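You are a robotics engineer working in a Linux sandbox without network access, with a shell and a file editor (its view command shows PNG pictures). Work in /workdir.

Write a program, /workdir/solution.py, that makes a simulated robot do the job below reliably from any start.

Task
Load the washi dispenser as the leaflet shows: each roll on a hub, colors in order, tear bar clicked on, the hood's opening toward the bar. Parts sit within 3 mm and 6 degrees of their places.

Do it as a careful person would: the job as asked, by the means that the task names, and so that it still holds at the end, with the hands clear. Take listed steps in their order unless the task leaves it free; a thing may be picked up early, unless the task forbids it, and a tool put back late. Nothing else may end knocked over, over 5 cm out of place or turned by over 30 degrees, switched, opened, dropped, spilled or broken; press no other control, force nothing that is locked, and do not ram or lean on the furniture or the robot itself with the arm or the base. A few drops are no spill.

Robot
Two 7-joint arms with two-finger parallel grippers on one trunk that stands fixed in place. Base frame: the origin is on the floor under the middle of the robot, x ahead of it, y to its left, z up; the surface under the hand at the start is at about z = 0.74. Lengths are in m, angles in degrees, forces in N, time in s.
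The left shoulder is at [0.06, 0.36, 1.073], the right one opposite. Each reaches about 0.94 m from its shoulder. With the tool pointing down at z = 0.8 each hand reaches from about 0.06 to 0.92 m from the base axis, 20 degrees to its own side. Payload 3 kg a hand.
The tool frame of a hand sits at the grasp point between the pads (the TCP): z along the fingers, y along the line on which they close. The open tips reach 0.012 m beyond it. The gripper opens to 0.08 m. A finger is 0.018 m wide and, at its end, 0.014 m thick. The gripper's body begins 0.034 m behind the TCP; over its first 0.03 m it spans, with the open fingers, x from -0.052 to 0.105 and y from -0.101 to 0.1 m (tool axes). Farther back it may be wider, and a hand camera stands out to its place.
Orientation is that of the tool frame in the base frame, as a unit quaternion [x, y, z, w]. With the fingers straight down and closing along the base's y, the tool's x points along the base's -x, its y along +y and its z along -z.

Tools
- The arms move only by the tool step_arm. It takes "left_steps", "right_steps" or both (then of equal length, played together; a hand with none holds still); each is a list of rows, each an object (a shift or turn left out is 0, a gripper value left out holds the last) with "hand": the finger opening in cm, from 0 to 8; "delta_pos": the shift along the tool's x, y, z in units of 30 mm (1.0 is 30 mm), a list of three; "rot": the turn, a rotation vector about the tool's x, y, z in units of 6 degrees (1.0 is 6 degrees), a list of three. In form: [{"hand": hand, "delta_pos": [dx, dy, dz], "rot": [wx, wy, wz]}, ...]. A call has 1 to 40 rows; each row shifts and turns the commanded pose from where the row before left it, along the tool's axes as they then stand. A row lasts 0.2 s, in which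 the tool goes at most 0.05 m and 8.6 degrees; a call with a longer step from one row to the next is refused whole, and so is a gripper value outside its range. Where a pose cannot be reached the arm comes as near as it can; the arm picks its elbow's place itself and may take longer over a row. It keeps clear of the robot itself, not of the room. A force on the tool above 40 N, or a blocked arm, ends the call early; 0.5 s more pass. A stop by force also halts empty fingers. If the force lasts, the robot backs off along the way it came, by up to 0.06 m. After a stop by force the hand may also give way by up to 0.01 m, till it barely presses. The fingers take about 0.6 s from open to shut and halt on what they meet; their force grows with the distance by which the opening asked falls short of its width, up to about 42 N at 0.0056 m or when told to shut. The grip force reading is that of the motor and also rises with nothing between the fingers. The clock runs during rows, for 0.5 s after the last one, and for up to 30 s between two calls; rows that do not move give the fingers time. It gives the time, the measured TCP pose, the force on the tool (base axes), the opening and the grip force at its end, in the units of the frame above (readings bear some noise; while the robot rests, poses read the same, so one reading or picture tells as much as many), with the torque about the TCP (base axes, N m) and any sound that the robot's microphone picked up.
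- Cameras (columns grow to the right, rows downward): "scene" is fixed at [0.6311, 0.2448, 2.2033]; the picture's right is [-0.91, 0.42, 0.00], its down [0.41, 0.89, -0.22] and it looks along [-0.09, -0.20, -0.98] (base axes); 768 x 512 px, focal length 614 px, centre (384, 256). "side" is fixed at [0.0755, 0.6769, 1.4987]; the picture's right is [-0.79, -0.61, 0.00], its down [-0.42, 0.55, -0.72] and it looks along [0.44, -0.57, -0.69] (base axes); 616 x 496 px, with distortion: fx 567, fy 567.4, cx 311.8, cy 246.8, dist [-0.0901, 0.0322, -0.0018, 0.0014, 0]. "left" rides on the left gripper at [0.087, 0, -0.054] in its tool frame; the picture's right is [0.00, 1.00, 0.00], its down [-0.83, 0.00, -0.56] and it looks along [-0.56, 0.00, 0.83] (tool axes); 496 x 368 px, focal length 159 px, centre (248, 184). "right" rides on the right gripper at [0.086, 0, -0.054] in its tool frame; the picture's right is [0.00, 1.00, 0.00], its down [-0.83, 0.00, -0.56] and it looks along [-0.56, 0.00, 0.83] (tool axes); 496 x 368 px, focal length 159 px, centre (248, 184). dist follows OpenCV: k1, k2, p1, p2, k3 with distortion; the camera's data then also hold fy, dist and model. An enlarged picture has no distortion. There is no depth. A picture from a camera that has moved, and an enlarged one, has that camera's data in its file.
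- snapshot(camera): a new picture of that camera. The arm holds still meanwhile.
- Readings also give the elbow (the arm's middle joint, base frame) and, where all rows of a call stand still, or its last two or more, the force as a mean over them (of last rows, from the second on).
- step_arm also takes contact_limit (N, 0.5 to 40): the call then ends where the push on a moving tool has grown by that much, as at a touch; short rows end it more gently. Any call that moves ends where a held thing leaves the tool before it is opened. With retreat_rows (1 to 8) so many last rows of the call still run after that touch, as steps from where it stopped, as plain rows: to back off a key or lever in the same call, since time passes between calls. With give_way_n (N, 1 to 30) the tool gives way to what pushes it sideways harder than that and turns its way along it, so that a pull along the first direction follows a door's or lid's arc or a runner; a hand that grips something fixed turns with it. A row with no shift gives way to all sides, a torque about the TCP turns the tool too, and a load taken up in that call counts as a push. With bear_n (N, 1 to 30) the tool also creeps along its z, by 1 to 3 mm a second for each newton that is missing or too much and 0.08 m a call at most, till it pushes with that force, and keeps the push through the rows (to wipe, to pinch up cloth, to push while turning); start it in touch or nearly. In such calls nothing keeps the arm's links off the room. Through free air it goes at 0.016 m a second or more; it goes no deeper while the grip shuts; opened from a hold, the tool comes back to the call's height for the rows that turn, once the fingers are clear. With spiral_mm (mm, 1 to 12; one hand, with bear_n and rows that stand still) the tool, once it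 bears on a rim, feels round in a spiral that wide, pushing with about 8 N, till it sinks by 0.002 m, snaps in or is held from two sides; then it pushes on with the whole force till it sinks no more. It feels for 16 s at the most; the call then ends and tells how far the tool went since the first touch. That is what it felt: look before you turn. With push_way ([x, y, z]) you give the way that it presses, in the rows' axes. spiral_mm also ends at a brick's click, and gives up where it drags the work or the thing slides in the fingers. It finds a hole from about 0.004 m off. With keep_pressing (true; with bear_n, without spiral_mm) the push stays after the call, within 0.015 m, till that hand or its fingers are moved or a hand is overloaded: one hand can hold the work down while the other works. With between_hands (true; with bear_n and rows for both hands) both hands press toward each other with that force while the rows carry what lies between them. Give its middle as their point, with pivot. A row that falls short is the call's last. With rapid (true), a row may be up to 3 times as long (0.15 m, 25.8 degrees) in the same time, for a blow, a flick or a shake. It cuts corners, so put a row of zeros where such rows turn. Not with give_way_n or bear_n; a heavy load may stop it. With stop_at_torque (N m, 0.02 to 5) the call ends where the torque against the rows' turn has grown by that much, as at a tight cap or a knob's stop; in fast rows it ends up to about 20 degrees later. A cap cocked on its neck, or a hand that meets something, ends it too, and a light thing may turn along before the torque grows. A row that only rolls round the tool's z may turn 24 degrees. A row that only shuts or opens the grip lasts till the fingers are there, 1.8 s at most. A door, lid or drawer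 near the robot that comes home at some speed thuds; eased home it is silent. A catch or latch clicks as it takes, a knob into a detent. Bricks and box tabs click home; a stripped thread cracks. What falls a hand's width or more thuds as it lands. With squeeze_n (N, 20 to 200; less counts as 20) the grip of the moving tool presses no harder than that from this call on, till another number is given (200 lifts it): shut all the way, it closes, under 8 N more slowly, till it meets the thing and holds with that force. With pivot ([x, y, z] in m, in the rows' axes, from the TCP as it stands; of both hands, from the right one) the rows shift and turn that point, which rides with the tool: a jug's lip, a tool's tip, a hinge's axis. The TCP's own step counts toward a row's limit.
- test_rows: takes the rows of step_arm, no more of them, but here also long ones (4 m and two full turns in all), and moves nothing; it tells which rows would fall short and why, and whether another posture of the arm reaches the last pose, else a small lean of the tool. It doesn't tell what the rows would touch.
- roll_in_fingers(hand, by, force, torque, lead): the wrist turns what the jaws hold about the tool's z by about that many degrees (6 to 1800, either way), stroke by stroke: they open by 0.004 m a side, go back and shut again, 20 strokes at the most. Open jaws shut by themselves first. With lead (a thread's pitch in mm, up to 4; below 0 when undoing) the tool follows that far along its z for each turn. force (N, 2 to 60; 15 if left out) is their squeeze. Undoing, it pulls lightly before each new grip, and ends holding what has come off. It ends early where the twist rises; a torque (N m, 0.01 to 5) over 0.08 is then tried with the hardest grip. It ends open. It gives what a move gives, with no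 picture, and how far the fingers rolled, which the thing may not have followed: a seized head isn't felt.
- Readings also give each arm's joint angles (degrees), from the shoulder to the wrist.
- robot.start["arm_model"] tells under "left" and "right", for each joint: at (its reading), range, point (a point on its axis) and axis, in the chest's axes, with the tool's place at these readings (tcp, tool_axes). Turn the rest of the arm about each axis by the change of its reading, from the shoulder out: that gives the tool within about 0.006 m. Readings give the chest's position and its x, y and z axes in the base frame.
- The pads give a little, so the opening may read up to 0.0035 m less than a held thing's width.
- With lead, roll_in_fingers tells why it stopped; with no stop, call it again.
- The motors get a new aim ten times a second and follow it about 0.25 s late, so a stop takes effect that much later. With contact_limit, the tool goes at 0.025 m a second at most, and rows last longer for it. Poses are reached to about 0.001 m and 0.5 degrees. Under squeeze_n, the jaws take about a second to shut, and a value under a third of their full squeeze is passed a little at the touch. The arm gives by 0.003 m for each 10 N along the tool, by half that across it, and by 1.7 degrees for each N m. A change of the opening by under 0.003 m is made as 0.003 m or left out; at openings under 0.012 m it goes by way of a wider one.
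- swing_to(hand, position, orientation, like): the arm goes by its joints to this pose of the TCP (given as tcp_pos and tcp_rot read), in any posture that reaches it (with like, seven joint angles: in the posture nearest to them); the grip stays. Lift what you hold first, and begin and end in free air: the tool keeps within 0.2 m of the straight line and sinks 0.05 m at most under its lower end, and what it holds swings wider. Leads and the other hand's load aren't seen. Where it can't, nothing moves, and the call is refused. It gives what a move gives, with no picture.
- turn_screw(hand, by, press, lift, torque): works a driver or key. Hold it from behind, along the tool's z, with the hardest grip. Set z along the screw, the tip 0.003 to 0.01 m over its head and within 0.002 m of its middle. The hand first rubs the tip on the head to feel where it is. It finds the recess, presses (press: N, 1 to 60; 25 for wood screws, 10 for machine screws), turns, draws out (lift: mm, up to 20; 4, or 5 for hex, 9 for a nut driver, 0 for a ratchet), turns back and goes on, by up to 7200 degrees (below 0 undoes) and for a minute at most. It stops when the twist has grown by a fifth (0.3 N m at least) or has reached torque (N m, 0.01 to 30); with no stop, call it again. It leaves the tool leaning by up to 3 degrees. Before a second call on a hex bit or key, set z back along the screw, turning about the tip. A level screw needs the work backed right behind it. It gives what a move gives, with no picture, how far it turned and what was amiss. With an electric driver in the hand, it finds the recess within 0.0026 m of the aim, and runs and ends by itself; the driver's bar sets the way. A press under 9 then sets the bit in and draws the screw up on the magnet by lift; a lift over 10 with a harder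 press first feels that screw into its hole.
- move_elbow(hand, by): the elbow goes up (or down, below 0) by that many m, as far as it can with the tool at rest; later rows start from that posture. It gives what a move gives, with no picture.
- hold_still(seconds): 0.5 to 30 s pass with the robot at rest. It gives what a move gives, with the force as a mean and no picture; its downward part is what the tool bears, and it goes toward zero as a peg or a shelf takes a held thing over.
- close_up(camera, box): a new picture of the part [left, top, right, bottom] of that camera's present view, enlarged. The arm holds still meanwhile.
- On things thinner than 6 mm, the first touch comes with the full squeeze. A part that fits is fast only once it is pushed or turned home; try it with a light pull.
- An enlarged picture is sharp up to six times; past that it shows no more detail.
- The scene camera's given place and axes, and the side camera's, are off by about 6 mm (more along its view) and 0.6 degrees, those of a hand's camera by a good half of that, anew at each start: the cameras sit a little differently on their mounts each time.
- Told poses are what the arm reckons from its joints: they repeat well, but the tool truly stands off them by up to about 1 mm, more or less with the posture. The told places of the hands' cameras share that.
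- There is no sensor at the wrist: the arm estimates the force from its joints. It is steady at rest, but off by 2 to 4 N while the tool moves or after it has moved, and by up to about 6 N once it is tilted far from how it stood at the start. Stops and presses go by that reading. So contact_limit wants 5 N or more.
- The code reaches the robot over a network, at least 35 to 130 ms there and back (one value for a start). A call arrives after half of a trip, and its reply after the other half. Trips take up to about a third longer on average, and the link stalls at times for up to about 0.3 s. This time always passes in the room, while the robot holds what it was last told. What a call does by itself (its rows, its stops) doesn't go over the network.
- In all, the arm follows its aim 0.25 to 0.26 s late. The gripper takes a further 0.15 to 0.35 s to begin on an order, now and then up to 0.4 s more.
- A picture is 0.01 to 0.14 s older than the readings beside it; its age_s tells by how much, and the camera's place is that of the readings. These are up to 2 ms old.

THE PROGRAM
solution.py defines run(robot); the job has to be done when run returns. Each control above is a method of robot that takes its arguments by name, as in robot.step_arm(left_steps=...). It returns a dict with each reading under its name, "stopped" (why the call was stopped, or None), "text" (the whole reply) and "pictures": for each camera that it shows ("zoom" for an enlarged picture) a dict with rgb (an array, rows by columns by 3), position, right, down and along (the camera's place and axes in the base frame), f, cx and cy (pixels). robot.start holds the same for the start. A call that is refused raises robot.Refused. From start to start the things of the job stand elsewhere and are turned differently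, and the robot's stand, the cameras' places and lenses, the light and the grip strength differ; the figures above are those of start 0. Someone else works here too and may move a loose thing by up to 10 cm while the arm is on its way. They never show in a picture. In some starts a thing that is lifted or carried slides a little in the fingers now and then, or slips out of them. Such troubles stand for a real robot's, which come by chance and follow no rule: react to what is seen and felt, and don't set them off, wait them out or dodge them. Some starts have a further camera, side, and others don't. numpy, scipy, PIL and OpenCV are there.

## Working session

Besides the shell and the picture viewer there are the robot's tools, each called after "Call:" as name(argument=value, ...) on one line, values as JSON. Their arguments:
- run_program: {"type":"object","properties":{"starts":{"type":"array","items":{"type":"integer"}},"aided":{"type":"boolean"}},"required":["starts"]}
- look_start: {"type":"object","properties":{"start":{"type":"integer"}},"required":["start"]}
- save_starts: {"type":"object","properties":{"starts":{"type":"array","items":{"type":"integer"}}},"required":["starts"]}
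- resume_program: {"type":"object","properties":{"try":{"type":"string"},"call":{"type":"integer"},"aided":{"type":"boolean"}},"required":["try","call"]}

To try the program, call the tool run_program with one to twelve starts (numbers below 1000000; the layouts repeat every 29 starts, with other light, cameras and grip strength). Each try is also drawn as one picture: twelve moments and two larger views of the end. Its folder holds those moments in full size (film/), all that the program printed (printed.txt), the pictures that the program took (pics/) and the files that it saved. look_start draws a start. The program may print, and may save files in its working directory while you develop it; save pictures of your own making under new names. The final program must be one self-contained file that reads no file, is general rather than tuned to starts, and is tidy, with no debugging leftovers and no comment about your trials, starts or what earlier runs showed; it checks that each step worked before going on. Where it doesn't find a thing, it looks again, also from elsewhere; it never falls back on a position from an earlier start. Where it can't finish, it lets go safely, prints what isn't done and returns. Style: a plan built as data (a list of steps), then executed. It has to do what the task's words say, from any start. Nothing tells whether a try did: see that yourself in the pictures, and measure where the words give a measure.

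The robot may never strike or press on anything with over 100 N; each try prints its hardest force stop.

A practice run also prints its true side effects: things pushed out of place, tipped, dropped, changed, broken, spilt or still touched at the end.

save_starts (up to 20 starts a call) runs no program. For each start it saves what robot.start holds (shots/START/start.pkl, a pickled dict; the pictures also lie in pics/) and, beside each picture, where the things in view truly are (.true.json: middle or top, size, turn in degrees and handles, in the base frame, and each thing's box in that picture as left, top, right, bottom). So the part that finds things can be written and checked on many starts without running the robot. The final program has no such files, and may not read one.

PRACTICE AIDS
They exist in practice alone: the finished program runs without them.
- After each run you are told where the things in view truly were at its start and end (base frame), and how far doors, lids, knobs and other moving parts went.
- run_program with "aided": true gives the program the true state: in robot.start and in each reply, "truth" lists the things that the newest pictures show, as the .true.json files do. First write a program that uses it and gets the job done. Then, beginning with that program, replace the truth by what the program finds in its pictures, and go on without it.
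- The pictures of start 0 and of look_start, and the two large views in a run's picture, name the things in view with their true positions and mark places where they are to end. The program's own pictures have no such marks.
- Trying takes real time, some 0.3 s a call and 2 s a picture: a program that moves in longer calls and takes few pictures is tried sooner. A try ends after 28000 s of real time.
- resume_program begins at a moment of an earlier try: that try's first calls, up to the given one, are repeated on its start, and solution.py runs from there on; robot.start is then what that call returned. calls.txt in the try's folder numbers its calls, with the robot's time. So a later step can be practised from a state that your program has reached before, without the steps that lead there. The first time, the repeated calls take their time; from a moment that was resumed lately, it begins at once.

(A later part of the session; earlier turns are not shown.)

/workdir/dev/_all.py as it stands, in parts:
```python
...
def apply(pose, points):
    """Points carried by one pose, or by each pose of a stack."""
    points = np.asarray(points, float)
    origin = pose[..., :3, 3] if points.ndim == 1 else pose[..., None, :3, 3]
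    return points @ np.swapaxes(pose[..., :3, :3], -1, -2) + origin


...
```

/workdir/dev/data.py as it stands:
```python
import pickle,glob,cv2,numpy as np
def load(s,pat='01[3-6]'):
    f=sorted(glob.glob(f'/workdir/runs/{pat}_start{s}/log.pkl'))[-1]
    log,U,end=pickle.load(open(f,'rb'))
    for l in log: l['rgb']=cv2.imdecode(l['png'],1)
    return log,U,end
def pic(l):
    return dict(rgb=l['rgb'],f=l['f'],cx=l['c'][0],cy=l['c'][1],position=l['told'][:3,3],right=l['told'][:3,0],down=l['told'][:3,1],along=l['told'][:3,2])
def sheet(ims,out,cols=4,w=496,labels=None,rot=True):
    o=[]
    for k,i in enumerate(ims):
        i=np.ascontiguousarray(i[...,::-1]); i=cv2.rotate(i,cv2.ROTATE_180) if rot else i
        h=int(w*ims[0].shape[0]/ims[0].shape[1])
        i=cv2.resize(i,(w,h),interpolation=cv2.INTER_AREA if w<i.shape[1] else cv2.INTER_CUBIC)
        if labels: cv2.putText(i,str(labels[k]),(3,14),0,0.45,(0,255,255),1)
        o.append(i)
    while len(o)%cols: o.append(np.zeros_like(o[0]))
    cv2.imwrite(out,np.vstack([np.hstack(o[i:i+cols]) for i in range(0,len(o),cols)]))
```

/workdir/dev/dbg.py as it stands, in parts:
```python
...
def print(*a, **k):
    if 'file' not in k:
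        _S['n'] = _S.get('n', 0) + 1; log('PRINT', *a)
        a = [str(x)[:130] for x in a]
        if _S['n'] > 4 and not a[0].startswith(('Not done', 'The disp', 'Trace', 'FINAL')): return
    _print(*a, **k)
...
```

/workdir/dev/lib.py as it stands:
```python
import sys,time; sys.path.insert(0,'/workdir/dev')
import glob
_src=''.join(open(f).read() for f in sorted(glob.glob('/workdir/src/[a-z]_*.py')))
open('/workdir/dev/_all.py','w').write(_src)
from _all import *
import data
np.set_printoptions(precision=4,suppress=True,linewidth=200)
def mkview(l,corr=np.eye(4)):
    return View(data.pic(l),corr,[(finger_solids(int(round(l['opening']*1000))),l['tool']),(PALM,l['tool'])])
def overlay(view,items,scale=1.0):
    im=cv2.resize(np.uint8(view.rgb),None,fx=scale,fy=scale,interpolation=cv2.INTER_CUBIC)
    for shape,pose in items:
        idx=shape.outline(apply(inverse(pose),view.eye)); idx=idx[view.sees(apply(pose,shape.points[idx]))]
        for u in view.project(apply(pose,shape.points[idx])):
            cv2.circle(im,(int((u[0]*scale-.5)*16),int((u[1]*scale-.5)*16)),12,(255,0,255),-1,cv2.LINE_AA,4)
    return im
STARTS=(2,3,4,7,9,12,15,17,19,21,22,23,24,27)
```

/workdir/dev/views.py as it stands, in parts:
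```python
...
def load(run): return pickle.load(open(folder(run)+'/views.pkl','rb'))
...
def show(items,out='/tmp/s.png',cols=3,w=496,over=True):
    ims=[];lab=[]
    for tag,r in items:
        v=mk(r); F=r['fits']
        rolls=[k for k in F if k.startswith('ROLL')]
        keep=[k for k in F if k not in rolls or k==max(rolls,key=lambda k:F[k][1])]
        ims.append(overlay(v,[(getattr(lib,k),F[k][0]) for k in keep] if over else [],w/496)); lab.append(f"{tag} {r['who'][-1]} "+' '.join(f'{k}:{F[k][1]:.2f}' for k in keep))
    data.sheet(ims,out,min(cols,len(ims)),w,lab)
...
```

View /tmp/s.png

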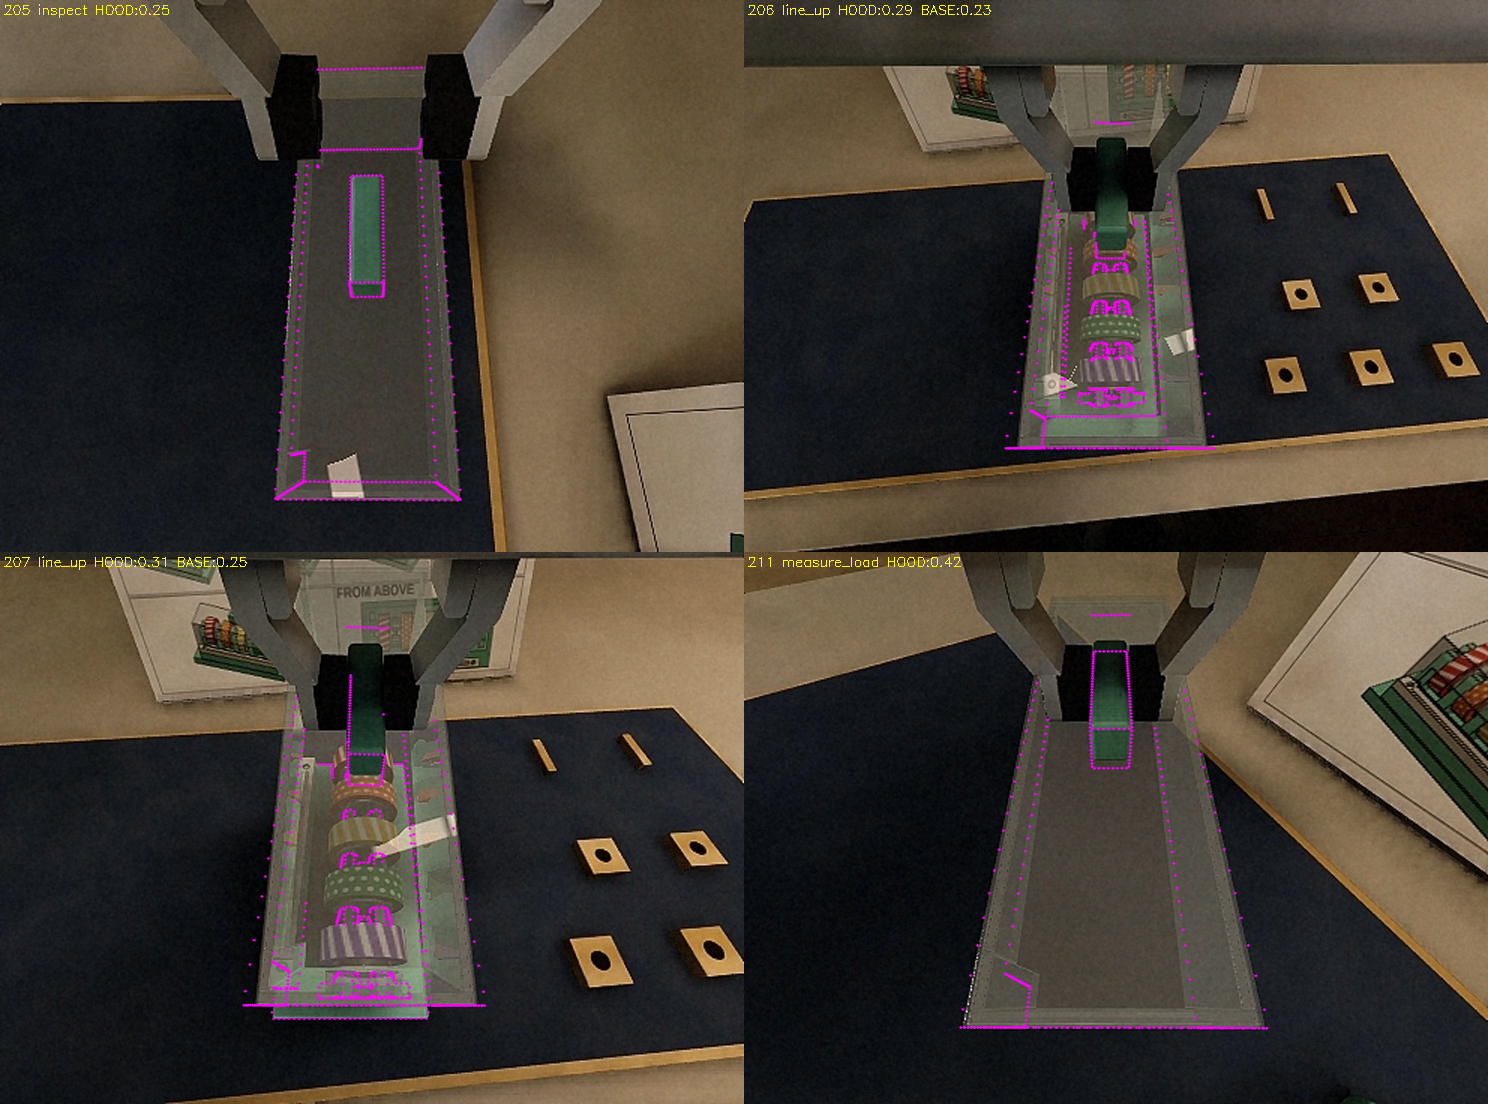

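```bash
cd /workdir; grep -n -E "BASE" runs/019_start5/log.txt | head -24 | cut -c1-200; awk 'NR>=165 && NR<=200' runs/019_start5/log.txt | grep -v -E "test_rows" | cut -c1-200
```

```text
7:        base BASE (0.608,0.161,0.773) t0 y102.5 err(1.6,-1.4,0.4) T0 Y103.0
13:   31 c29  v11   calibrate_camera left BASE:0.49 BASE:0.53 BASE:0.49 BASE:0.53 (-0.4,-0.5,-7.6,-3.8,1.8,1.4) base BASE (0.605,0.162,0.773) t0 y102.5 err(-0.7,-0.1,0.4) T0 Y103.0
19:   53 c43  v15   calibrate_camera right BASE:0.40 BASE:0.44 BASE:0.38 BASE:0.43 (0.7,2.2,2.0,0.5,1.1,-1.2) base BASE (0.606,0.161,0.773) t0 y102.6 err(-0.2,-0.6,0.4) T0 Y103.0
23:        base BASE (0.605,0.161,0.773) t0 y102.4 err(-0.9,-0.7,0.4) T0 Y103.0
79:  194 c146 v45    track ROLL_ON_HUB:0.57 BASE:0.30 base BASE (0.605,0.161,0.773) t0 y102.7 err(-0.6,-0.6,0.4) T0 Y103.0
81:  198 c150 v46    track ROLL_ON_HUB:0.57 BASE:0.31 base BASE (0.606,0.162,0.773) t0 y102.5 err(-0.2,-0.4,0.4) T0 Y103.0
85:  207 c159 v47     track BASE:0.42 base BASE (0.605,0.162,0.773) t0 y102.6 err(-0.6,-0.3,0.4) T0 Y103.0
86:  207 c159 v47    confirm_mounted True BASE:0.42 ROLL_ON_HUB:0.49 wide washi roll (1.4,0.4,-0.5) T90
131:  328 c242 v58    track ROLL_ON_HUB:0.55 BASE:0.36 base BASE (0.606,0.161,0.773) t0 y102.6 err(-0.2,-0.7,0.4) T0 Y103.0
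133:  332 c246 v59    track ROLL_ON_HUB:0.49 BASE:0.44 base BASE (0.606,0.161,0.773) t0 y102.5 err(-0.2,-0.6,0.4) T0 Y103.0
137:  342 c255 v60     track BASE:0.46 base BASE (0.606,0.161,0.773) t0 y102.5 err(-0.1,-0.7,0.4) T0 Y103.0
138:  342 c255 v60    confirm_mounted True BASE:0.46 ROLL_ON_HUB:0.45 wide washi roll (1.6,-0.0,-0.5) T90
169:  425 c313 v68    track ROLL_ON_HUB:0.55 BASE:0.39 base BASE (0.606,0.161,0.773) t0 y102.6 err(-0.3,-1.0,0.4) T0 Y103.0
171:  428 c317 v69    track ROLL_ON_HUB:0.49 BASE:0.35 base BASE (0.604,0.172,0.773) t0 y102.6 err(-2.4,9.7,0.4) T0 Y103.0
173:  432 c321 v70    track ROLL_ON_HUB:0.51 BASE:0.35 base BASE (0.600,0.187,0.773) t0 y102.5 err(-5.9,24.8,0.4) T0 Y103.0
177:  437 c326 v71    track ROLL_ON_HUB:0.55 BASE:0.29 base BASE (0.600,0.187,0.773) t0 y102.6 err(-6.0,25.4,0.4) T0 Y103.0
181:  443 c332 v72    track ROLL_ON_HUB:0.53 BASE:0.50 base BASE (0.597,0.203,0.773) t0 y102.5 err(-9.4,41.0,0.4) T0 Y103.0
183:  446 c334 v73    track ROLL_ON_HUB:0.55 BASE:0.28 base BASE (0.599,0.194,0.773) t0 y102.5 err(-7.5,32.3,0.4) T0 Y103.0
185:  450 c338 v74    track ROLL_ON_HUB:0.51 BASE:0.61 base BASE (0.599,0.193,0.773) t0 y102.6 err(-7.0,30.8,0.4) T0 Y103.0
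189:  459 c347 v75     track BASE:0.30 base BASE (0.599,0.193,0.773) t0 y102.6 err(-7.1,31.3,0.4) T0 Y103.0
190:  459 c347 v75    confirm_mounted True BASE:0.30 ROLL_ON_HUB:0.49 wide washi roll (-31.0,-0.0,-0.5) T90
195:  469 c350 v75       ! unwind the right arm does not unwind BASE:0.30 ROLL_ON_HUB:0.49
196:  469 c350 v75      ! travel the right arm does not unwind BASE:0.30 ROLL_ON_HUB:0.49
197:  469 c350 v75     ! ferry the right arm does not unwind BASE:0.30 ROLL_ON_HUB:0.49
  418 c309 v67     travel l (0.554,0.600,1.049) yaw-0 lean0 J(-132,-6,104,120,7,59,-31)
  422 c310 v67     unwind left (-31,2,5,120,-0,59,-26)
  425 c312 v67    travel r (0.600,0.149,0.849) yaw103 lean0 J(57,51,-19,76,18,55,-68)
  425 c313 v68    measure_load ROLL_ON_HUB:0.55 w44.3 held(-9.7,-0.1,3.6) ax(-57,0,-0) roll 3 ROLL_ON_HUB (0.598,0.158,0.845) t90 err(0.1,-1.8,-0.7) T90
  425 c313 v68    track ROLL_ON_HUB:0.55 BASE:0.39 base BASE (0.606,0.161,0.773) t0 y102.6 err(-0.3,-1.0,0.4) T0 Y103.0
  428 c317 v69    measure_load ROLL_ON_HUB:0.49 w44.3 held(-9.9,-0.0,3.5) ax(-57,0,-0) roll 3 ROLL_ON_HUB (0.598,0.159,0.825) t90 err(-0.2,-0.9,0.1) T90
  428 c317 v69    track ROLL_ON_HUB:0.49 BASE:0.35 base BASE (0.604,0.172,0.773) t0 y102.6 err(-2.4,9.7,0.4) T0 Y103.0
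  432 c321 v70    measure_load ROLL_ON_HUB:0.51 w44.3 held(-9.5,-0.2,3.5) ax(-57,0,-0) roll 3 ROLL_ON_HUB (0.595,0.170,0.825) t90 err(0.4,-1.9,0.3) T91
  432 c321 v70    track ROLL_ON_HUB:0.51 BASE:0.35 base BASE (0.600,0.187,0.773) t0 y102.5 err(-5.9,24.8,0.4) T0 Y103.0
  437 c324 v70     STOP stopped in row 4 (right hand): the force on the tool changed by as much as was asked; the commanded pose now lies on the row's line, as far along as t
  437 c324 v70    feel short 11.9
  437 c326 v71    measure_load ROLL_ON_HUB:0.55 w44.0 held(-9.1,0.1,3.0) ax(-57,0,-0) roll 3 ROLL_ON_HUB (0.591,0.185,0.825) t90 err(0.2,-1.3,-0.3) T91
  437 c326 v71    track ROLL_ON_HUB:0.55 BASE:0.29 base BASE (0.600,0.187,0.773) t0 y102.6 err(-6.0,25.4,0.4) T0 Y103.0
  443 c330 v71     STOP stopped in row 4 (right hand): the force on the tool changed by as much as was asked; the commanded pose now lies on the row's line, as far along as t
  443 c330 v71    feel short 12.3
  443 c332 v72    measure_load ROLL_ON_HUB:0.53 w44.0 held(-9.9,0.1,2.8) ax(-57,0,1) roll 3 ROLL_ON_HUB (0.594,0.186,0.824) t90 err(0.5,-1.1,0.2) T91
  443 c332 v72    track ROLL_ON_HUB:0.53 BASE:0.50 base BASE (0.597,0.203,0.773) t0 y102.5 err(-9.4,41.0,0.4) T0 Y103.0
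  446 c334 v73    measure_load ROLL_ON_HUB:0.55 w44.0 held(-10.2,0.2,2.7) ax(-57,0,1) roll 3 ROLL_ON_HUB (0.588,0.202,0.824) t90 err(0.3,-1.4,0.4) T91
  446 c334 v73    track ROLL_ON_HUB:0.55 BASE:0.28 base BASE (0.599,0.194,0.773) t0 y102.5 err(-7.5,32.3,0.4) T0 Y103.0
  450 c338 v74    measure_load ROLL_ON_HUB:0.51 w44.0 held(-9.0,-0.0,3.0) ax(-57,0,1) roll 3 ROLL_ON_HUB (0.591,0.191,0.825) t90 err(0.1,-1.6,-0.4) T91
  450 c338 v74    track ROLL_ON_HUB:0.51 BASE:0.61 base BASE (0.599,0.193,0.773) t0 y102.6 err(-7.0,30.8,0.4) T0 Y103.0
  455 c342 v74    feel short 0.6
  456 c343 v74    feel short 0.5
  457 c344 v74    feel short 0.3
  459 c347 v75     track BASE:0.30 base BASE (0.599,0.193,0.773) t0 y102.6 err(-7.1,31.3,0.4) T0 Y103.0
  459 c347 v75    confirm_mounted True BASE:0.30 ROLL_ON_HUB:0.49 wide washi roll (-31.0,-0.0,-0.5) T90
  459 c347 v75   > insert_hub roll 4
  459 c347 v75    > ferry
  459 c347 v75     choose roll 4 left cost 0.8 (0.561,0.354,0.764) yaw-43 lean1
  466 c349 v75      travel r (0.546,-0.600,1.049) yaw-0 lean0 J(35,0,-61,122,1,58,-26)
  469 c350 v75       ! unwind the right arm does not unwind BASE:0.30 ROLL_ON_HUB:0.49
  469 c350 v75      ! travel the right arm does not unwind BASE:0.30 ROLL_ON_HUB:0.49
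  469 c350 v75     ! ferry the right arm does not unwind BASE:0.30 ROLL_ON_HUB:0.49
  469 c350 v75    ! insert_hub the right arm does not unwind BASE:0.30 ROLL_ON_HUB:0.49
  469 c350 v75   PRINT put a hub into roll 4: the right arm does not unwind
  469 c350 v75   > withdraw
```

```bash
cd /workdir; awk 'NR>=335 && NR<=415' runs/019_start17/log.txt | grep -v -E "test_rows|travel|^        (roll|hub|tear)" | cut -c1-200; awk 'NR>=168 && NR<=300' runs/019_start6/log.txt | grep -v -E "test_rows|travel|^        (hood|tear|base|roll [1235])" | cut -c1-200
```

```text
  836 c645 v165   feel short 6.8
  837 c647 v166   measure_load BAR:0.52 w10.5 held(0.7,-0.0,15.3) ax(-0,-1,-57) tear bar BAR (0.681,-0.028,0.791) t1 y-102.8 err(-0.4,-0.5,0.4) T1 Y-103.0
  837 c647 v166   track BAR:0.52 BASE:0.34 base BASE (0.645,-0.020,0.773) t0 y77.0 err(-0.0,-0.2,0.4) T0 Y77.0
  842 c651 v166    STOP stopped in row 3 (left hand): the force on the tool changed by as much as was asked; the commanded pose now lies on the row's line, as far along as th
  842 c651 v166   feel short 2.2
  846 c652 v166    STOP stopped in row 18 (left hand): the force on the tool changed by as much as was asked; the commanded pose now lies on the row's line, as far along as t
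  846 c652 v166    SOUND heard: snap
  846 c652 v166   feel short 15.6
  849 c655 v166  > put_hood_on hood
  858 c661 v168    ! examine the hood is not where it was HOOD:0.12
  858 c661 v168   ! put_hood_on the hood is not where it was HOOD:0.12
  858 c661 v168  PRINT put the hood on: the hood is not where it was
  858 c661 v168  > withdraw
  868 c672 v173  survey 
        base BASE (0.642,-0.020,0.773) t0 y77.0 err(-1.9,0.4,0.4) T0 Y77.0
        hood HOOD (0.489,0.289,0.786) t4 y90.1 err(-252.5,32.6,0.8) T0 Y-80.0
  868 c672 v173  > put_hood_on hood
  885 c680 v175    ! examine the hood is not where it was HOOD:0.16
  885 c680 v175   ! put_hood_on the hood is not where it was HOOD:0.16
  885 c680 v175  PRINT put the hood on: the hood is not where it was
  885 c680 v175  > withdraw
  896 c697 v186  survey 
        base BASE (0.642,-0.019,0.773) t0 y76.8 err(-1.5,0.6,0.4) T0 Y77.0
        hood HOOD (0.742,0.257,0.784) t1 y99.6 err(-0.2,0.8,-1.1) T0 Y-80.0
  896 c697 v186  > put_hood_on hood
  918 c705 v188   examine HOOD:0.23 hood HOOD (0.742,0.256,0.786) t1 y-80.1 err(-0.2,-0.5,1.0) T0 Y-80.0 (0.03,0.02,0.17,0.17)
  918 c705 v188   choose hood left cost 0.8 (0.742,0.257,0.823) yaw100 lean15
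  928 c708 v189   inspect HOOD:0.23 hood HOOD (0.742,0.255,0.786) t0 y-80.0 err(-0.4,-0.6,0.6) T0 Y-80.0
  928 c708 v189   choose hood left cost 0.8 (0.742,0.257,0.823) yaw100 lean15
  934 c712 v189   feel short 0.8
  946 c719 v190   measure_load HOOD:0.32 w11.6 held(-5.7,-0.0,82.9) ax(-0,-0,-57) hood HOOD (0.636,-0.012,0.867) t15 y76.7 err(0.8,4.6,-9.8) T0 Y76.0
  946 c719 v190    ! track the base is not where it was HOOD:0.32 BASE:0.18
  946 c719 v190   ! put_hood_on the base is not where it was HOOD:0.32 BASE:0.18
  946 c719 v190  PRINT put the hood on: the base is not where it was
  946 c719 v190  > withdraw
  948 c720 v190  > empty_hands
  948 c720 v190   > set_down left
  952 c723 v191    measure_load HOOD:0.36 w11.6 held(1.2,-0.0,84.8) ax(-3,-0,-57) hood HOOD (0.612,0.160,0.784) t4 y-14.5 err(2.9,-0.5,-10.9) T6 Y-15.0
  954 c724 v191    STOP stopped in row 2 (left hand): the force on the tool passed its limit at 45 N (the readings are from after the stop); the commanded pose is now the mea
  954 c724 v191    ! set_down the left arm did not get where it was sent (stopped in row 2 (left hand): the force on the tool passed its limit at 45 N (the readings are from after the stop); the comma
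  954 c724 v191   ! empty_hands the left arm did not get where it was sent (stopped in row 2 (left hand): the force on the tool passed its limit at 45 N (the readings are from after the stop); the com
  954 c724 v191  PRINT empty the hands: the left arm did not get where it was sent (stopped in row 2 (left hand): the force on the tool passed its limit at 45 N (the readings are from after the stop);
  954 c724 v191  > withdraw
  955 c725 v191   STOP stopped in row 4 (left hand): the held thing left the tool; the commanded pose is now the measured one
  955 c725 v191  > empty_hands
  955 c725 v191   > set_down left
  958 c727 v191     ! measure_load the hood has left the fingers HOOD:0.36
  958 c727 v191    ! set_down the hood has left the fingers HOOD:0.36
  958 c727 v191   ! empty_hands the hood has left the fingers HOOD:0.36
  958 c727 v191  PRINT empty the hands: the hood has left the fingers
  958 c727 v191  > withdraw
  497 c410 v182   measure_load ROLL_ON_HUB:0.56 w44.2 held(-10.7,0.1,4.1) ax(-57,-0,-1) roll 3 ROLL_ON_HUB (0.624,0.027,0.844) t89 err(-0.1,0.7,0.2) T90
  497 c410 v182   track ROLL_ON_HUB:0.56 BASE:0.44 base BASE (0.615,0.025,0.773) t0 y-78.9 err(0.1,-0.2,0.4) T0 Y-79.0
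  501 c414 v183   measure_load ROLL_ON_HUB:0.52 w44.2 held(-10.3,0.2,3.6) ax(-57,-0,-1) roll 3 ROLL_ON_HUB (0.622,0.026,0.824) t90 err(0.3,1.0,0.1) T91
  501 c414 v183   track ROLL_ON_HUB:0.52 BASE:0.50 base BASE (0.615,0.025,0.773) t0 y-78.9 err(0.0,0.1,0.4) T0 Y-79.0
  506 c418 v183   feel short 0.9
  507 c419 v183   feel short 0.7
  508 c420 v183   feel short 0.5
  511 c423 v184    track BASE:0.49 base BASE (0.615,0.025,0.773) t0 y-78.9 err(0.0,0.1,0.4) T0 Y-79.0
  511 c423 v184   confirm_mounted True BASE:0.49 ROLL_ON_HUB:0.54 wide washi roll (1.3,-1.3,-0.5) T90
  511 c423 v184  > insert_hub roll 4
  511 c423 v184   > ferry
  511 c423 v184    choose roll 4 left cost 2.0 (0.681,0.235,0.812) yaw-179 lean28
  517 c426 v185     ! inspect the roll 4 is not where it was ROLL:0.17
  517 c426 v185    ! ferry the roll 4 is not where it was ROLL:0.17
  517 c426 v185   ! insert_hub the roll 4 is not where it was ROLL:0.17
  517 c426 v185  PRINT put a hub into roll 4: the roll 4 is not where it was
  517 c426 v185  > withdraw
  591 c501 v246  survey 
        roll 4 ROLL (0.673,0.234,0.806) t57 err(94.5,-114.7,48.6) T0 h114
        hub HUB (0.461,-0.238,0.763) t31 err(-1.1,0.5,-0.4) T31
        hub HUB (0.656,-0.111,0.764) t30 err(-1.8,-0.4,0.6) T30 [49s]
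  591 c501 v246  > insert_hub roll 4
  591 c501 v246   > ferry
  591 c501 v246    choose roll 4 left cost 2.0 (0.680,0.234,0.814) yaw1 lean27
  605 c506 v247    inspect ROLL:0.55 roll 4 ROLL (0.668,0.232,0.811) t70 err(58.4,143.3,23.5) T90
  605 c506 v247    choose roll 4 left cost 5.0 (0.676,0.232,0.819) yaw1 lean25
  610 c510 v247    feel short 2.9
  610 c510 v247    ! ferry the fingers met something on the way to the roll 4 ROLL:0.55
  610 c510 v247   ! insert_hub the fingers met something on the way to the roll 4 ROLL:0.55
  610 c510 v247  PRINT put a hub into roll 4: the fingers met something on the way to the roll 4
  610 c510 v247  > withdraw
  672 c581 v304  survey 
        roll 4 ROLL (0.674,0.234,0.805) t58 err(95.2,-114.7,47.7) T0 h113
        hub HUB (0.461,-0.238,0.763) t31 err(-0.9,0.1,0.1) T31
        hub HUB (0.656,-0.111,0.763) t30 err(-0.9,0.5,-0.1) T30 [42s]
  672 c581 v304  > insert_hub roll 4
  672 c581 v304   > ferry
  672 c581 v304    choose roll 4 left cost 4.5 (0.680,0.234,0.814) yaw-179 lean13
  690 c586 v305     ! inspect the roll 4 is not where it was ROLL:0.17
  690 c586 v305    ! ferry the roll 4 is not where it was ROLL:0.17
  690 c586 v305   ! insert_hub the roll 4 is not where it was ROLL:0.17
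  690 c586 v305  PRINT put a hub into roll 4: the roll 4 is not where it was
  690 c586 v305  > withdraw
  759 c659 v364  survey 
        roll 4 ROLL (0.674,0.234,0.804) t119 err(94.5,-115.0,46.9) T0 h115
        hub HUB (0.461,-0.237,0.763) t31 err(-1.0,0.8,0.0) T31
        hub HUB (0.656,-0.111,0.763) t30 err(-1.1,1.1,-0.1) T30 [44s]
  759 c659 v364  > insert_hub roll 4
  759 c659 v364   > ferry
  759 c659 v364    choose roll 4 left cost 9.4 (0.663,0.234,0.805) yaw-179 lean59
  778 c664 v365     ! inspect the roll 4 is not where it was ROLL:0.22
  778 c664 v365    ! ferry the roll 4 is not where it was ROLL:0.22
  778 c664 v365   ! insert_hub the roll 4 is not where it was ROLL:0.22
  778 c664 v365  PRINT put a hub into roll 4: the roll 4 is not where it was
  778 c664 v365  > withdraw
  854 c740 v427  survey 
        roll 4 ROLL (0.674,0.234,0.805) t57 err(94.9,-114.5,48.3) T0 h112
        hub HUB (0.461,-0.237,0.763) t31 err(-0.7,0.6,-0.0) T31
        hub HUB (0.656,-0.111,0.764) t30 err(-1.0,0.7,0.7) T30 [51s]
  854 c740 v427  > insert_hub roll 4
  854 c740 v427   > ferry
  854 c740 v427    choose roll 4 left cost 5.0 (0.681,0.235,0.813) yaw0 lean27
  868 c745 v428    inspect ROLL:0.56 roll 4 ROLL (0.669,0.232,0.812) t71 err(58.5,143.3,23.6) T90
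  868 c745 v428    choose roll 4 left cost 7.2 (0.677,0.232,0.818) yaw0 lean41
  870 c748 v429    inspect ROLL:0.52 roll 4 ROLL (0.667,0.232,0.811) t78 err(57.2,143.1,23.2) T90
  870 c748 v429    choose roll 4 left cost 8.6 (0.676,0.232,0.818) yaw-0 lean33
  876 c752 v429     STOP stopped in row 6 (left hand): the force on the tool changed by as much as was asked; the commanded pose now lies on the row's line, as far along as th
  876 c752 v429    feel short 4.4
  876 c752 v429    ! ferry the fingers met something on the way to the roll 4 ROLL:0.52
  876 c752 v429   ! insert_hub the fingers met something on the way to the roll 4 ROLL:0.52
  876 c752 v429  PRINT put a hub into roll 4: the fingers met something on the way to the roll 4
  876 c752 v429  > withdraw
```

```bash
cd /workdir; python dev/views.py 019_start6 185 247 305 429 -n; sed -n 20,62p runs/019_start6/log.txt | grep -v -E "test_rows|travel" | cut -c1-160;  awk 'NR>=298 && NR<=330' runs/019_start6/log.txt | grep -v -E "test_rows|travel" | cut -c1-160; ls runs/019_start6 runs/019_start6/film
```

```text
  129 c123 v83   survey 
        base BASE (0.615,0.025,0.773) t0 y-78.9 err(0.2,-0.2,0.4) T0 Y-79.0
        roll 1 ROLL (0.455,-0.110,0.758) t0 err(-0.9,0.3,0.6) T0 h4
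        roll 2 ROLL (0.457,0.196,0.757) t1 err(0.5,0.3,0.4) T0 h23
        roll 3 ROLL (0.465,0.015,0.758) t1 err(0.2,1.2,1.0) T0 h44
        roll 4 ROLL (0.675,0.235,0.803) t58 err(95.8,-114.0,46.3) T0 h113
        roll 5 ROLL (0.499,0.332,0.758) t1 err(0.3,-0.3,0.7) T0 h-64
        tear bar BAR (0.642,-0.321,0.762) t4 y57.5 err(-0.6,0.7,-0.4) T5 Y-122.0
        hub HUB (0.597,-0.183,0.764) t1 err(-0.8,0.5,0.6) T0
        hub HUB (0.673,-0.193,0.764) t0 err(-0.9,0.4,1.0) T0
        hub HUB (0.519,-0.393,0.763) t0 err(-0.9,-0.1,0.0) T0
        hub HUB (0.482,-0.291,0.763) t31 err(-0.3,0.4,0.3) T31
        hub HUB (0.461,-0.238,0.763) t31 err(-0.9,0.5,-0.0) T31 [56s]
  129 c123 v83   > insert_hub roll 1
  129 c123 v83    choose hub left cost 0.2 (0.597,-0.183,0.779) yaw31 lean1
  145 c128 v84     ! inspect the hub is not where it was HUB:0.14
  145 c128 v84    ! insert_hub the hub is not where it was HUB:0.14
  145 c128 v84   PRINT put a hub into roll 1: the hub is not where it was
  145 c128 v84   > withdraw
  220 c212 v154  survey 
        base BASE (0.615,0.025,0.773) t0 y-78.9 err(-0.0,0.0,0.4) T0 Y-79.0
        roll 1 ROLL (0.455,-0.110,0.757) t0 err(-0.9,0.3,0.2) T0 h4
        roll 2 ROLL (0.456,0.196,0.757) t1 err(0.1,0.5,-0.1) T0 h23
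        roll 3 ROLL (0.465,0.015,0.758) t0 err(-0.0,1.2,0.5) T0 h44
        roll 4 ROLL (0.674,0.235,0.804) t58 err(95.1,-114.3,46.8) T0 h113
        roll 5 ROLL (0.499,0.332,0.758) t1 err(-0.2,-0.3,0.6) T0 h-64
        tear bar BAR (0.643,-0.321,0.761) t4 y57.6 err(-0.5,0.5,-1.1) T5 Y-122.0
        hub HUB (0.673,-0.193,0.764) t0 err(-1.0,0.4,0.8) T0
        hub HUB (0.519,-0.393,0.763) t0 err(-1.0,0.1,-0.1) T0
  876 c752 v429  > withdraw
  883 c773 v444  survey 
        base BASE (0.615,0.025,0.773) t0 y-78.8 err(-0.0,0.2,0.4) T0 Y-79.0
        roll 1 ROLL_ON_HUB (0.610,0.091,0.788) t90 err(0.4,1.6,0.5) T90 h4
        roll 2 ROLL_ON_HUB (0.617,0.059,0.788) t90 err(-0.3,0.7,0.5) T90 h23
        roll 3 ROLL_ON_HUB (0.623,0.027,0.788) t90 err(1.0,1.8,0.5) T90 h44
        roll 4 ROLL (0.578,0.348,0.759) t1 err(-0.6,-0.7,1.6) T0 h112
        roll 5 ROLL (0.499,0.332,0.758) t1 err(0.1,-0.5,0.8) T0 h-64
        hood HOOD (0.667,0.232,0.785) t0 y90.6 err(-0.9,0.3,0.5) T0 Y-89.0
        tear bar BAR (0.642,-0.321,0.763) t4 y57.3 err(-1.0,1.5,0.5) T5 Y-122.0
        hub HUB (0.461,-0.237,0.763) t31 err(-1.1,0.7,-0.0) T31
        hub HUB (0.655,-0.111,0.763) t30 err(-0.9,1.1,-0.4) T30 [16s]
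  883 c773 v444  > insert_hub roll 4
  883 c773 v444   > ferry
  883 c773 v444    choose roll 4 left cost 0.9 (0.578,0.348,0.766) yaw-71 lean1
  908 c778 v445    inspect ROLL:0.77 roll 4 ROLL (0.579,0.349,0.757) t0 err(0.5,0.3,-0.2) T0
  908 c778 v445    choose roll 4 left cost 1.1 (0.579,0.349,0.764) yaw-71 lean0
  912 c780 v445    feel short 0.7
  917 c785 v445    > set_down left
  921 c788 v446     measure_load ROLL:0.69 w44.2 held(-0.5,-0.2,6.9) ax(-0,0,-57) roll 4 ROLL (0.512,-0.054,0.811) t0 err(0.5,-0.2,0.1) T0
  926 c792 v446     feel short 0.1
  928 c795 v447     inspect ROLL:0.77 roll 4 ROLL (0.511,-0.055,0.757) t0 err(0.1,0.4,-0.1) T0
  928 c795 v447  > insert_hub roll 4
  928 c795 v447   choose hub left cost 0.9 (0.455,-0.234,0.777) yaw-36 lean16
  933 c798 v448   inspect HUB:0.80 hub HUB (0.462,-0.238,0.762) t31 err(0.4,0.2,-1.0) T31
  933 c798 v448   choose hub left cost 1.1 (0.456,-0.235,0.776) yaw-36 lean17
  938 c802 v448   feel short 0.7
runs/019_start6:
bench.pkl
calls.txt
film
film.png
log.txt
pics
printed.txt
solution.py
views.pkl

runs/019_start6/film:
00_0s.png
01_51s.png
02_87s.png
03_141s.png
04_197s.png
05_315s.png
06_435s.png
07_628s.png
08_738s.png
09_910s.png
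10_1069s.png
11_1283s.png
```

View /tmp/s.png

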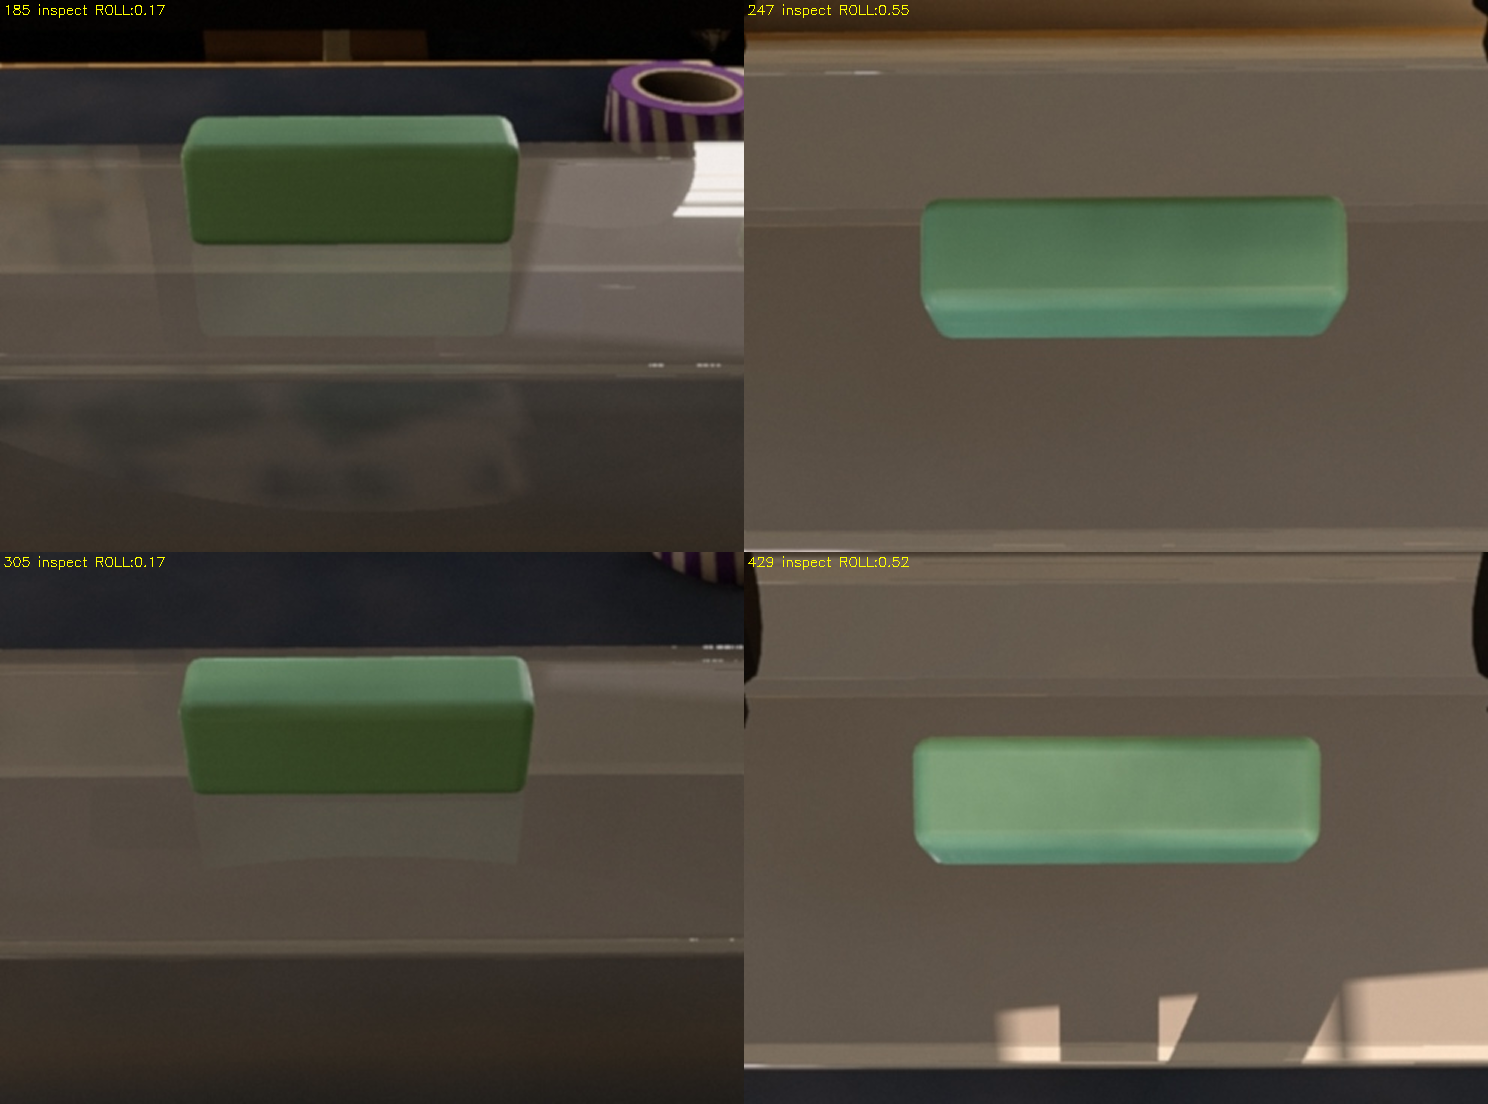

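```bash
cd /workdir; cat dev/lib.py; nproc; cat > /tmp/ev.py <<'E'
import sys; sys.path.insert(0,'/workdir/dev')
from views import *
import collections
rows=collections.defaultdict(list)
for f in sorted(glob.glob('/workdir/runs/019_*')):
    V=load(f.split('/')[-1])
    for i,r in enumerate(V):
        if 'sighting_at' not in r['who']: continue
        F=r['fits']
        if not F: continue
        k=max(F,key=lambda k:F[k][1]); pose,share,ev=F[k]
        key={'ROL':'roll','HUB':'hub','BAR':'bar','HOO':'hood','BAS':'base'}[k[:3]]
        m=apply(pose,getattr(lib,k).middle)
        d=min([np.linalg.norm(t['centre']-m) for t in r['truth'] if key in t['name']] or [1])
        rows[k,d<0.008].append((round(share,2),round(ev),f.split('start')[-1],i+1))
for k in sorted(rows):
    a=np.array([x[:2] for x in rows[k]])
    print(k,len(a),'share',np.percentile(a[:,0],[0,5,25,50,75,95,100]).round(2),'ev',np.percentile(a[:,1],[0,5,25,50,75,95,100]).round())
    print('    ',sorted(rows[k],key=lambda x:x[1]*(1 if k[1] else -1))[:6])
E
python /tmp/ev.py
```

```text
import sys,time; sys.path.insert(0,'/workdir/dev')
import glob
_src=''.join(open(f).read() for f in sorted(glob.glob('/workdir/src/[a-z]_*.py')))
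open('/workdir/dev/_all.py','w').write(_src)
from _all import *
import data
np.set_printoptions(precision=4,suppress=True,linewidth=200)
def mkview(l,corr=np.eye(4)):
    return View(data.pic(l),corr,[(finger_solids(int(round(l['opening']*1000))),l['tool']),(PALM,l['tool'])])
def overlay(view,items,scale=1.0):
    im=cv2.resize(np.uint8(view.rgb),None,fx=scale,fy=scale,interpolation=cv2.INTER_CUBIC)
    for shape,pose in items:
        idx=shape.outline(apply(inverse(pose),view.eye)); idx=idx[view.sees(apply(pose,shape.points[idx]))]
        for u in view.project(apply(pose,shape.points[idx])):
            cv2.circle(im,(int((u[0]*scale-.5)*16),int((u[1]*scale-.5)*16)),12,(255,0,255),-1,cv2.LINE_AA,4)
    return im
STARTS=(2,3,4,7,9,12,15,17,19,21,22,23,24,27)
2
('BAR', np.False_) 16 share [0.11 0.11 0.12 0.12 0.38 0.42 0.42] ev [ -7.  -7.  -5.  -1. 183. 200. 200.]
     [(np.float64(0.42), 200, '5', 386), (np.float64(0.42), 200, '5', 387), (np.float64(0.39), 192, '8', 26), (np.float64(0.39), 192, '8', 27), (np.float64(0.38), 180, '8', 79), (np.float64(0.38), 180, '8', 80)]
('BAR', np.True_) 114 share [0.28 0.28 0.3  0.41 0.46 0.52 0.58] ev [ 85.  87.  97. 192. 222. 264. 306.]
     [(np.float64(0.28), 85, '5', 166), (np.float64(0.28), 85, '5', 167), (np.float64(0.28), 86, '5', 362), (np.float64(0.28), 86, '5', 363), (np.float64(0.29), 87, '5', 211), (np.float64(0.29), 87, '5', 212)]
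('BASE', np.False_) 13 share [0.15 0.17 0.21 0.25 0.28 0.36 0.46] ev [ 19.  33.  82.  91. 160. 238. 324.]
     [(np.float64(0.46), 324, '8', 7), (np.float64(0.29), 180, '1', 186), (np.float64(0.3), 176, '10', 90), (np.float64(0.27), 160, '1', 171), (np.float64(0.27), 148, '10', 89), (np.float64(0.28), 108, '17', 202)]
('BASE', np.True_) 73 share [0.16 0.32 0.34 0.38 0.42 0.5  0.55] ev [ 34. 144. 211. 243. 292. 393. 434.]
     [(np.float64(0.16), 34, '5', 80), (np.float64(0.2), 70, '5', 78), (np.float64(0.22), 84, '5', 108), (np.float64(0.33), 143, '17', 197), (np.float64(0.33), 145, '17', 194), (np.float64(0.33), 151, '17', 196)]
('HOOD', np.False_) 280 share [0.07 0.09 0.11 0.12 0.13 0.16 0.32] ev [-51. -40. -19.  -5.   2.  17.  97.]
     [(np.float64(0.32), 97, '17', 172), (np.float64(0.32), 97, '17', 173), (np.float64(0.31), 94, '17', 105), (np.float64(0.31), 94, '17', 106), (np.float64(0.3), 91, '17', 63), (np.float64(0.3), 91, '17', 64)]
('HOOD', np.True_) 64 share [0.24 0.25 0.27 0.3  0.32 0.33 0.34] ev [ 95. 102. 141. 186. 197. 207. 214.]
     [(np.float64(0.29), 95, '8', 77), (np.float64(0.29), 95, '8', 78), (np.float64(0.3), 101, '8', 24), (np.float64(0.3), 101, '8', 25), (np.float64(0.24), 108, '1', 24), (np.float64(0.24), 108, '1', 25)]
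('HUB', np.False_) 30 share [0.1  0.16 0.2  0.24 0.29 0.36 0.39] ev [-6.  6. 17. 26. 36. 48. 52.]
     [(np.float64(0.31), 52, '12', 41), (np.float64(0.31), 50, '1', 93), (np.float64(0.32), 46, '1', 119), (np.float64(0.29), 39, '1', 91), (np.float64(0.36), 37, '12', 37), (np.float64(0.29), 36, '1', 94)]
('HUB', np.True_) 100 share [0.32 0.6  0.68 0.73 0.76 0.86 0.87] ev [ 41.  71.  85.  89.  92. 115. 124.]
     [(np.float64(0.32), 41, '1', 115), (np.float64(0.6), 70, '5', 257), (np.float64(0.59), 70, '5', 389), (np.float64(0.6), 71, '5', 279), (np.float64(0.6), 71, '5', 299), (np.float64(0.6), 71, '5', 323)]
('ROLL', np.False_) 144 share [0.18 0.2  0.3  0.46 0.49 0.61 0.65] ev [ 14.  21.  50.  97. 102. 130. 151.]
     [(np.float64(0.64), 151, '17', 23), (np.float64(0.63), 136, '5', 206), (np.float64(0.62), 136, '5', 335), (np.float64(0.65), 136, '5', 379), (np.float64(0.63), 135, '5', 139), (np.float64(0.64), 134, '5', 117)]
('ROLL', np.True_) 100 share [0.42 0.52 0.76 0.81 0.83 0.86 0.9 ] ev [ 52.  67. 182. 197. 203. 211. 221.]
     [(np.float64(0.52), 52, '6', 313), (np.float64(0.52), 61, '6', 193), (np.float64(0.54), 63, '6', 255), (np.float64(0.58), 63, '6', 437), (np.float64(0.52), 67, '5', 158), (np.float64(0.54), 67, '5', 375)]
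('ROLL_ON_HUB', np.True_) 3 share [0.58 0.58 0.58 0.58 0.58 0.59 0.59] ev [128. 128. 128. 129. 131. 133. 133.]
     [(np.float64(0.58), 128, '1', 76), (np.float64(0.58), 129, '1', 80), (np.float64(0.59), 133, '1', 128)]
('ROLL_WITH_HUB_UP', np.False_) 1 share [0.26 0.26 0.26 0.26 0.26 0.26 0.26] ev [39. 39. 39. 39. 39. 39. 39.]
     [(np.float64(0.26), 39, '5', 188)]
```

```bash
cd /workdir; cat > /tmp/v.py <<'E'
import sys; sys.path.insert(0,'/workdir/dev')
from views import *
items=[]
for a in sys.argv[1:]:
    run,idx=a.split(':'); V=load(run)
    items+=[(run.split('start')[-1]+':'+i,V[int(i)-1]) for i in idx.split(',')]
show(items,cols=4 if len(items)>9 else 3,w=400 if len(items)>9 else 496)
E
cp /tmp/v.py dev/v.py; python dev/v.py 019_start17:23,172,173,63 019_start5:206,188,158 019_start6:313,193 019_start1:76,115 019_start5:386
```

```text
(no output)
```

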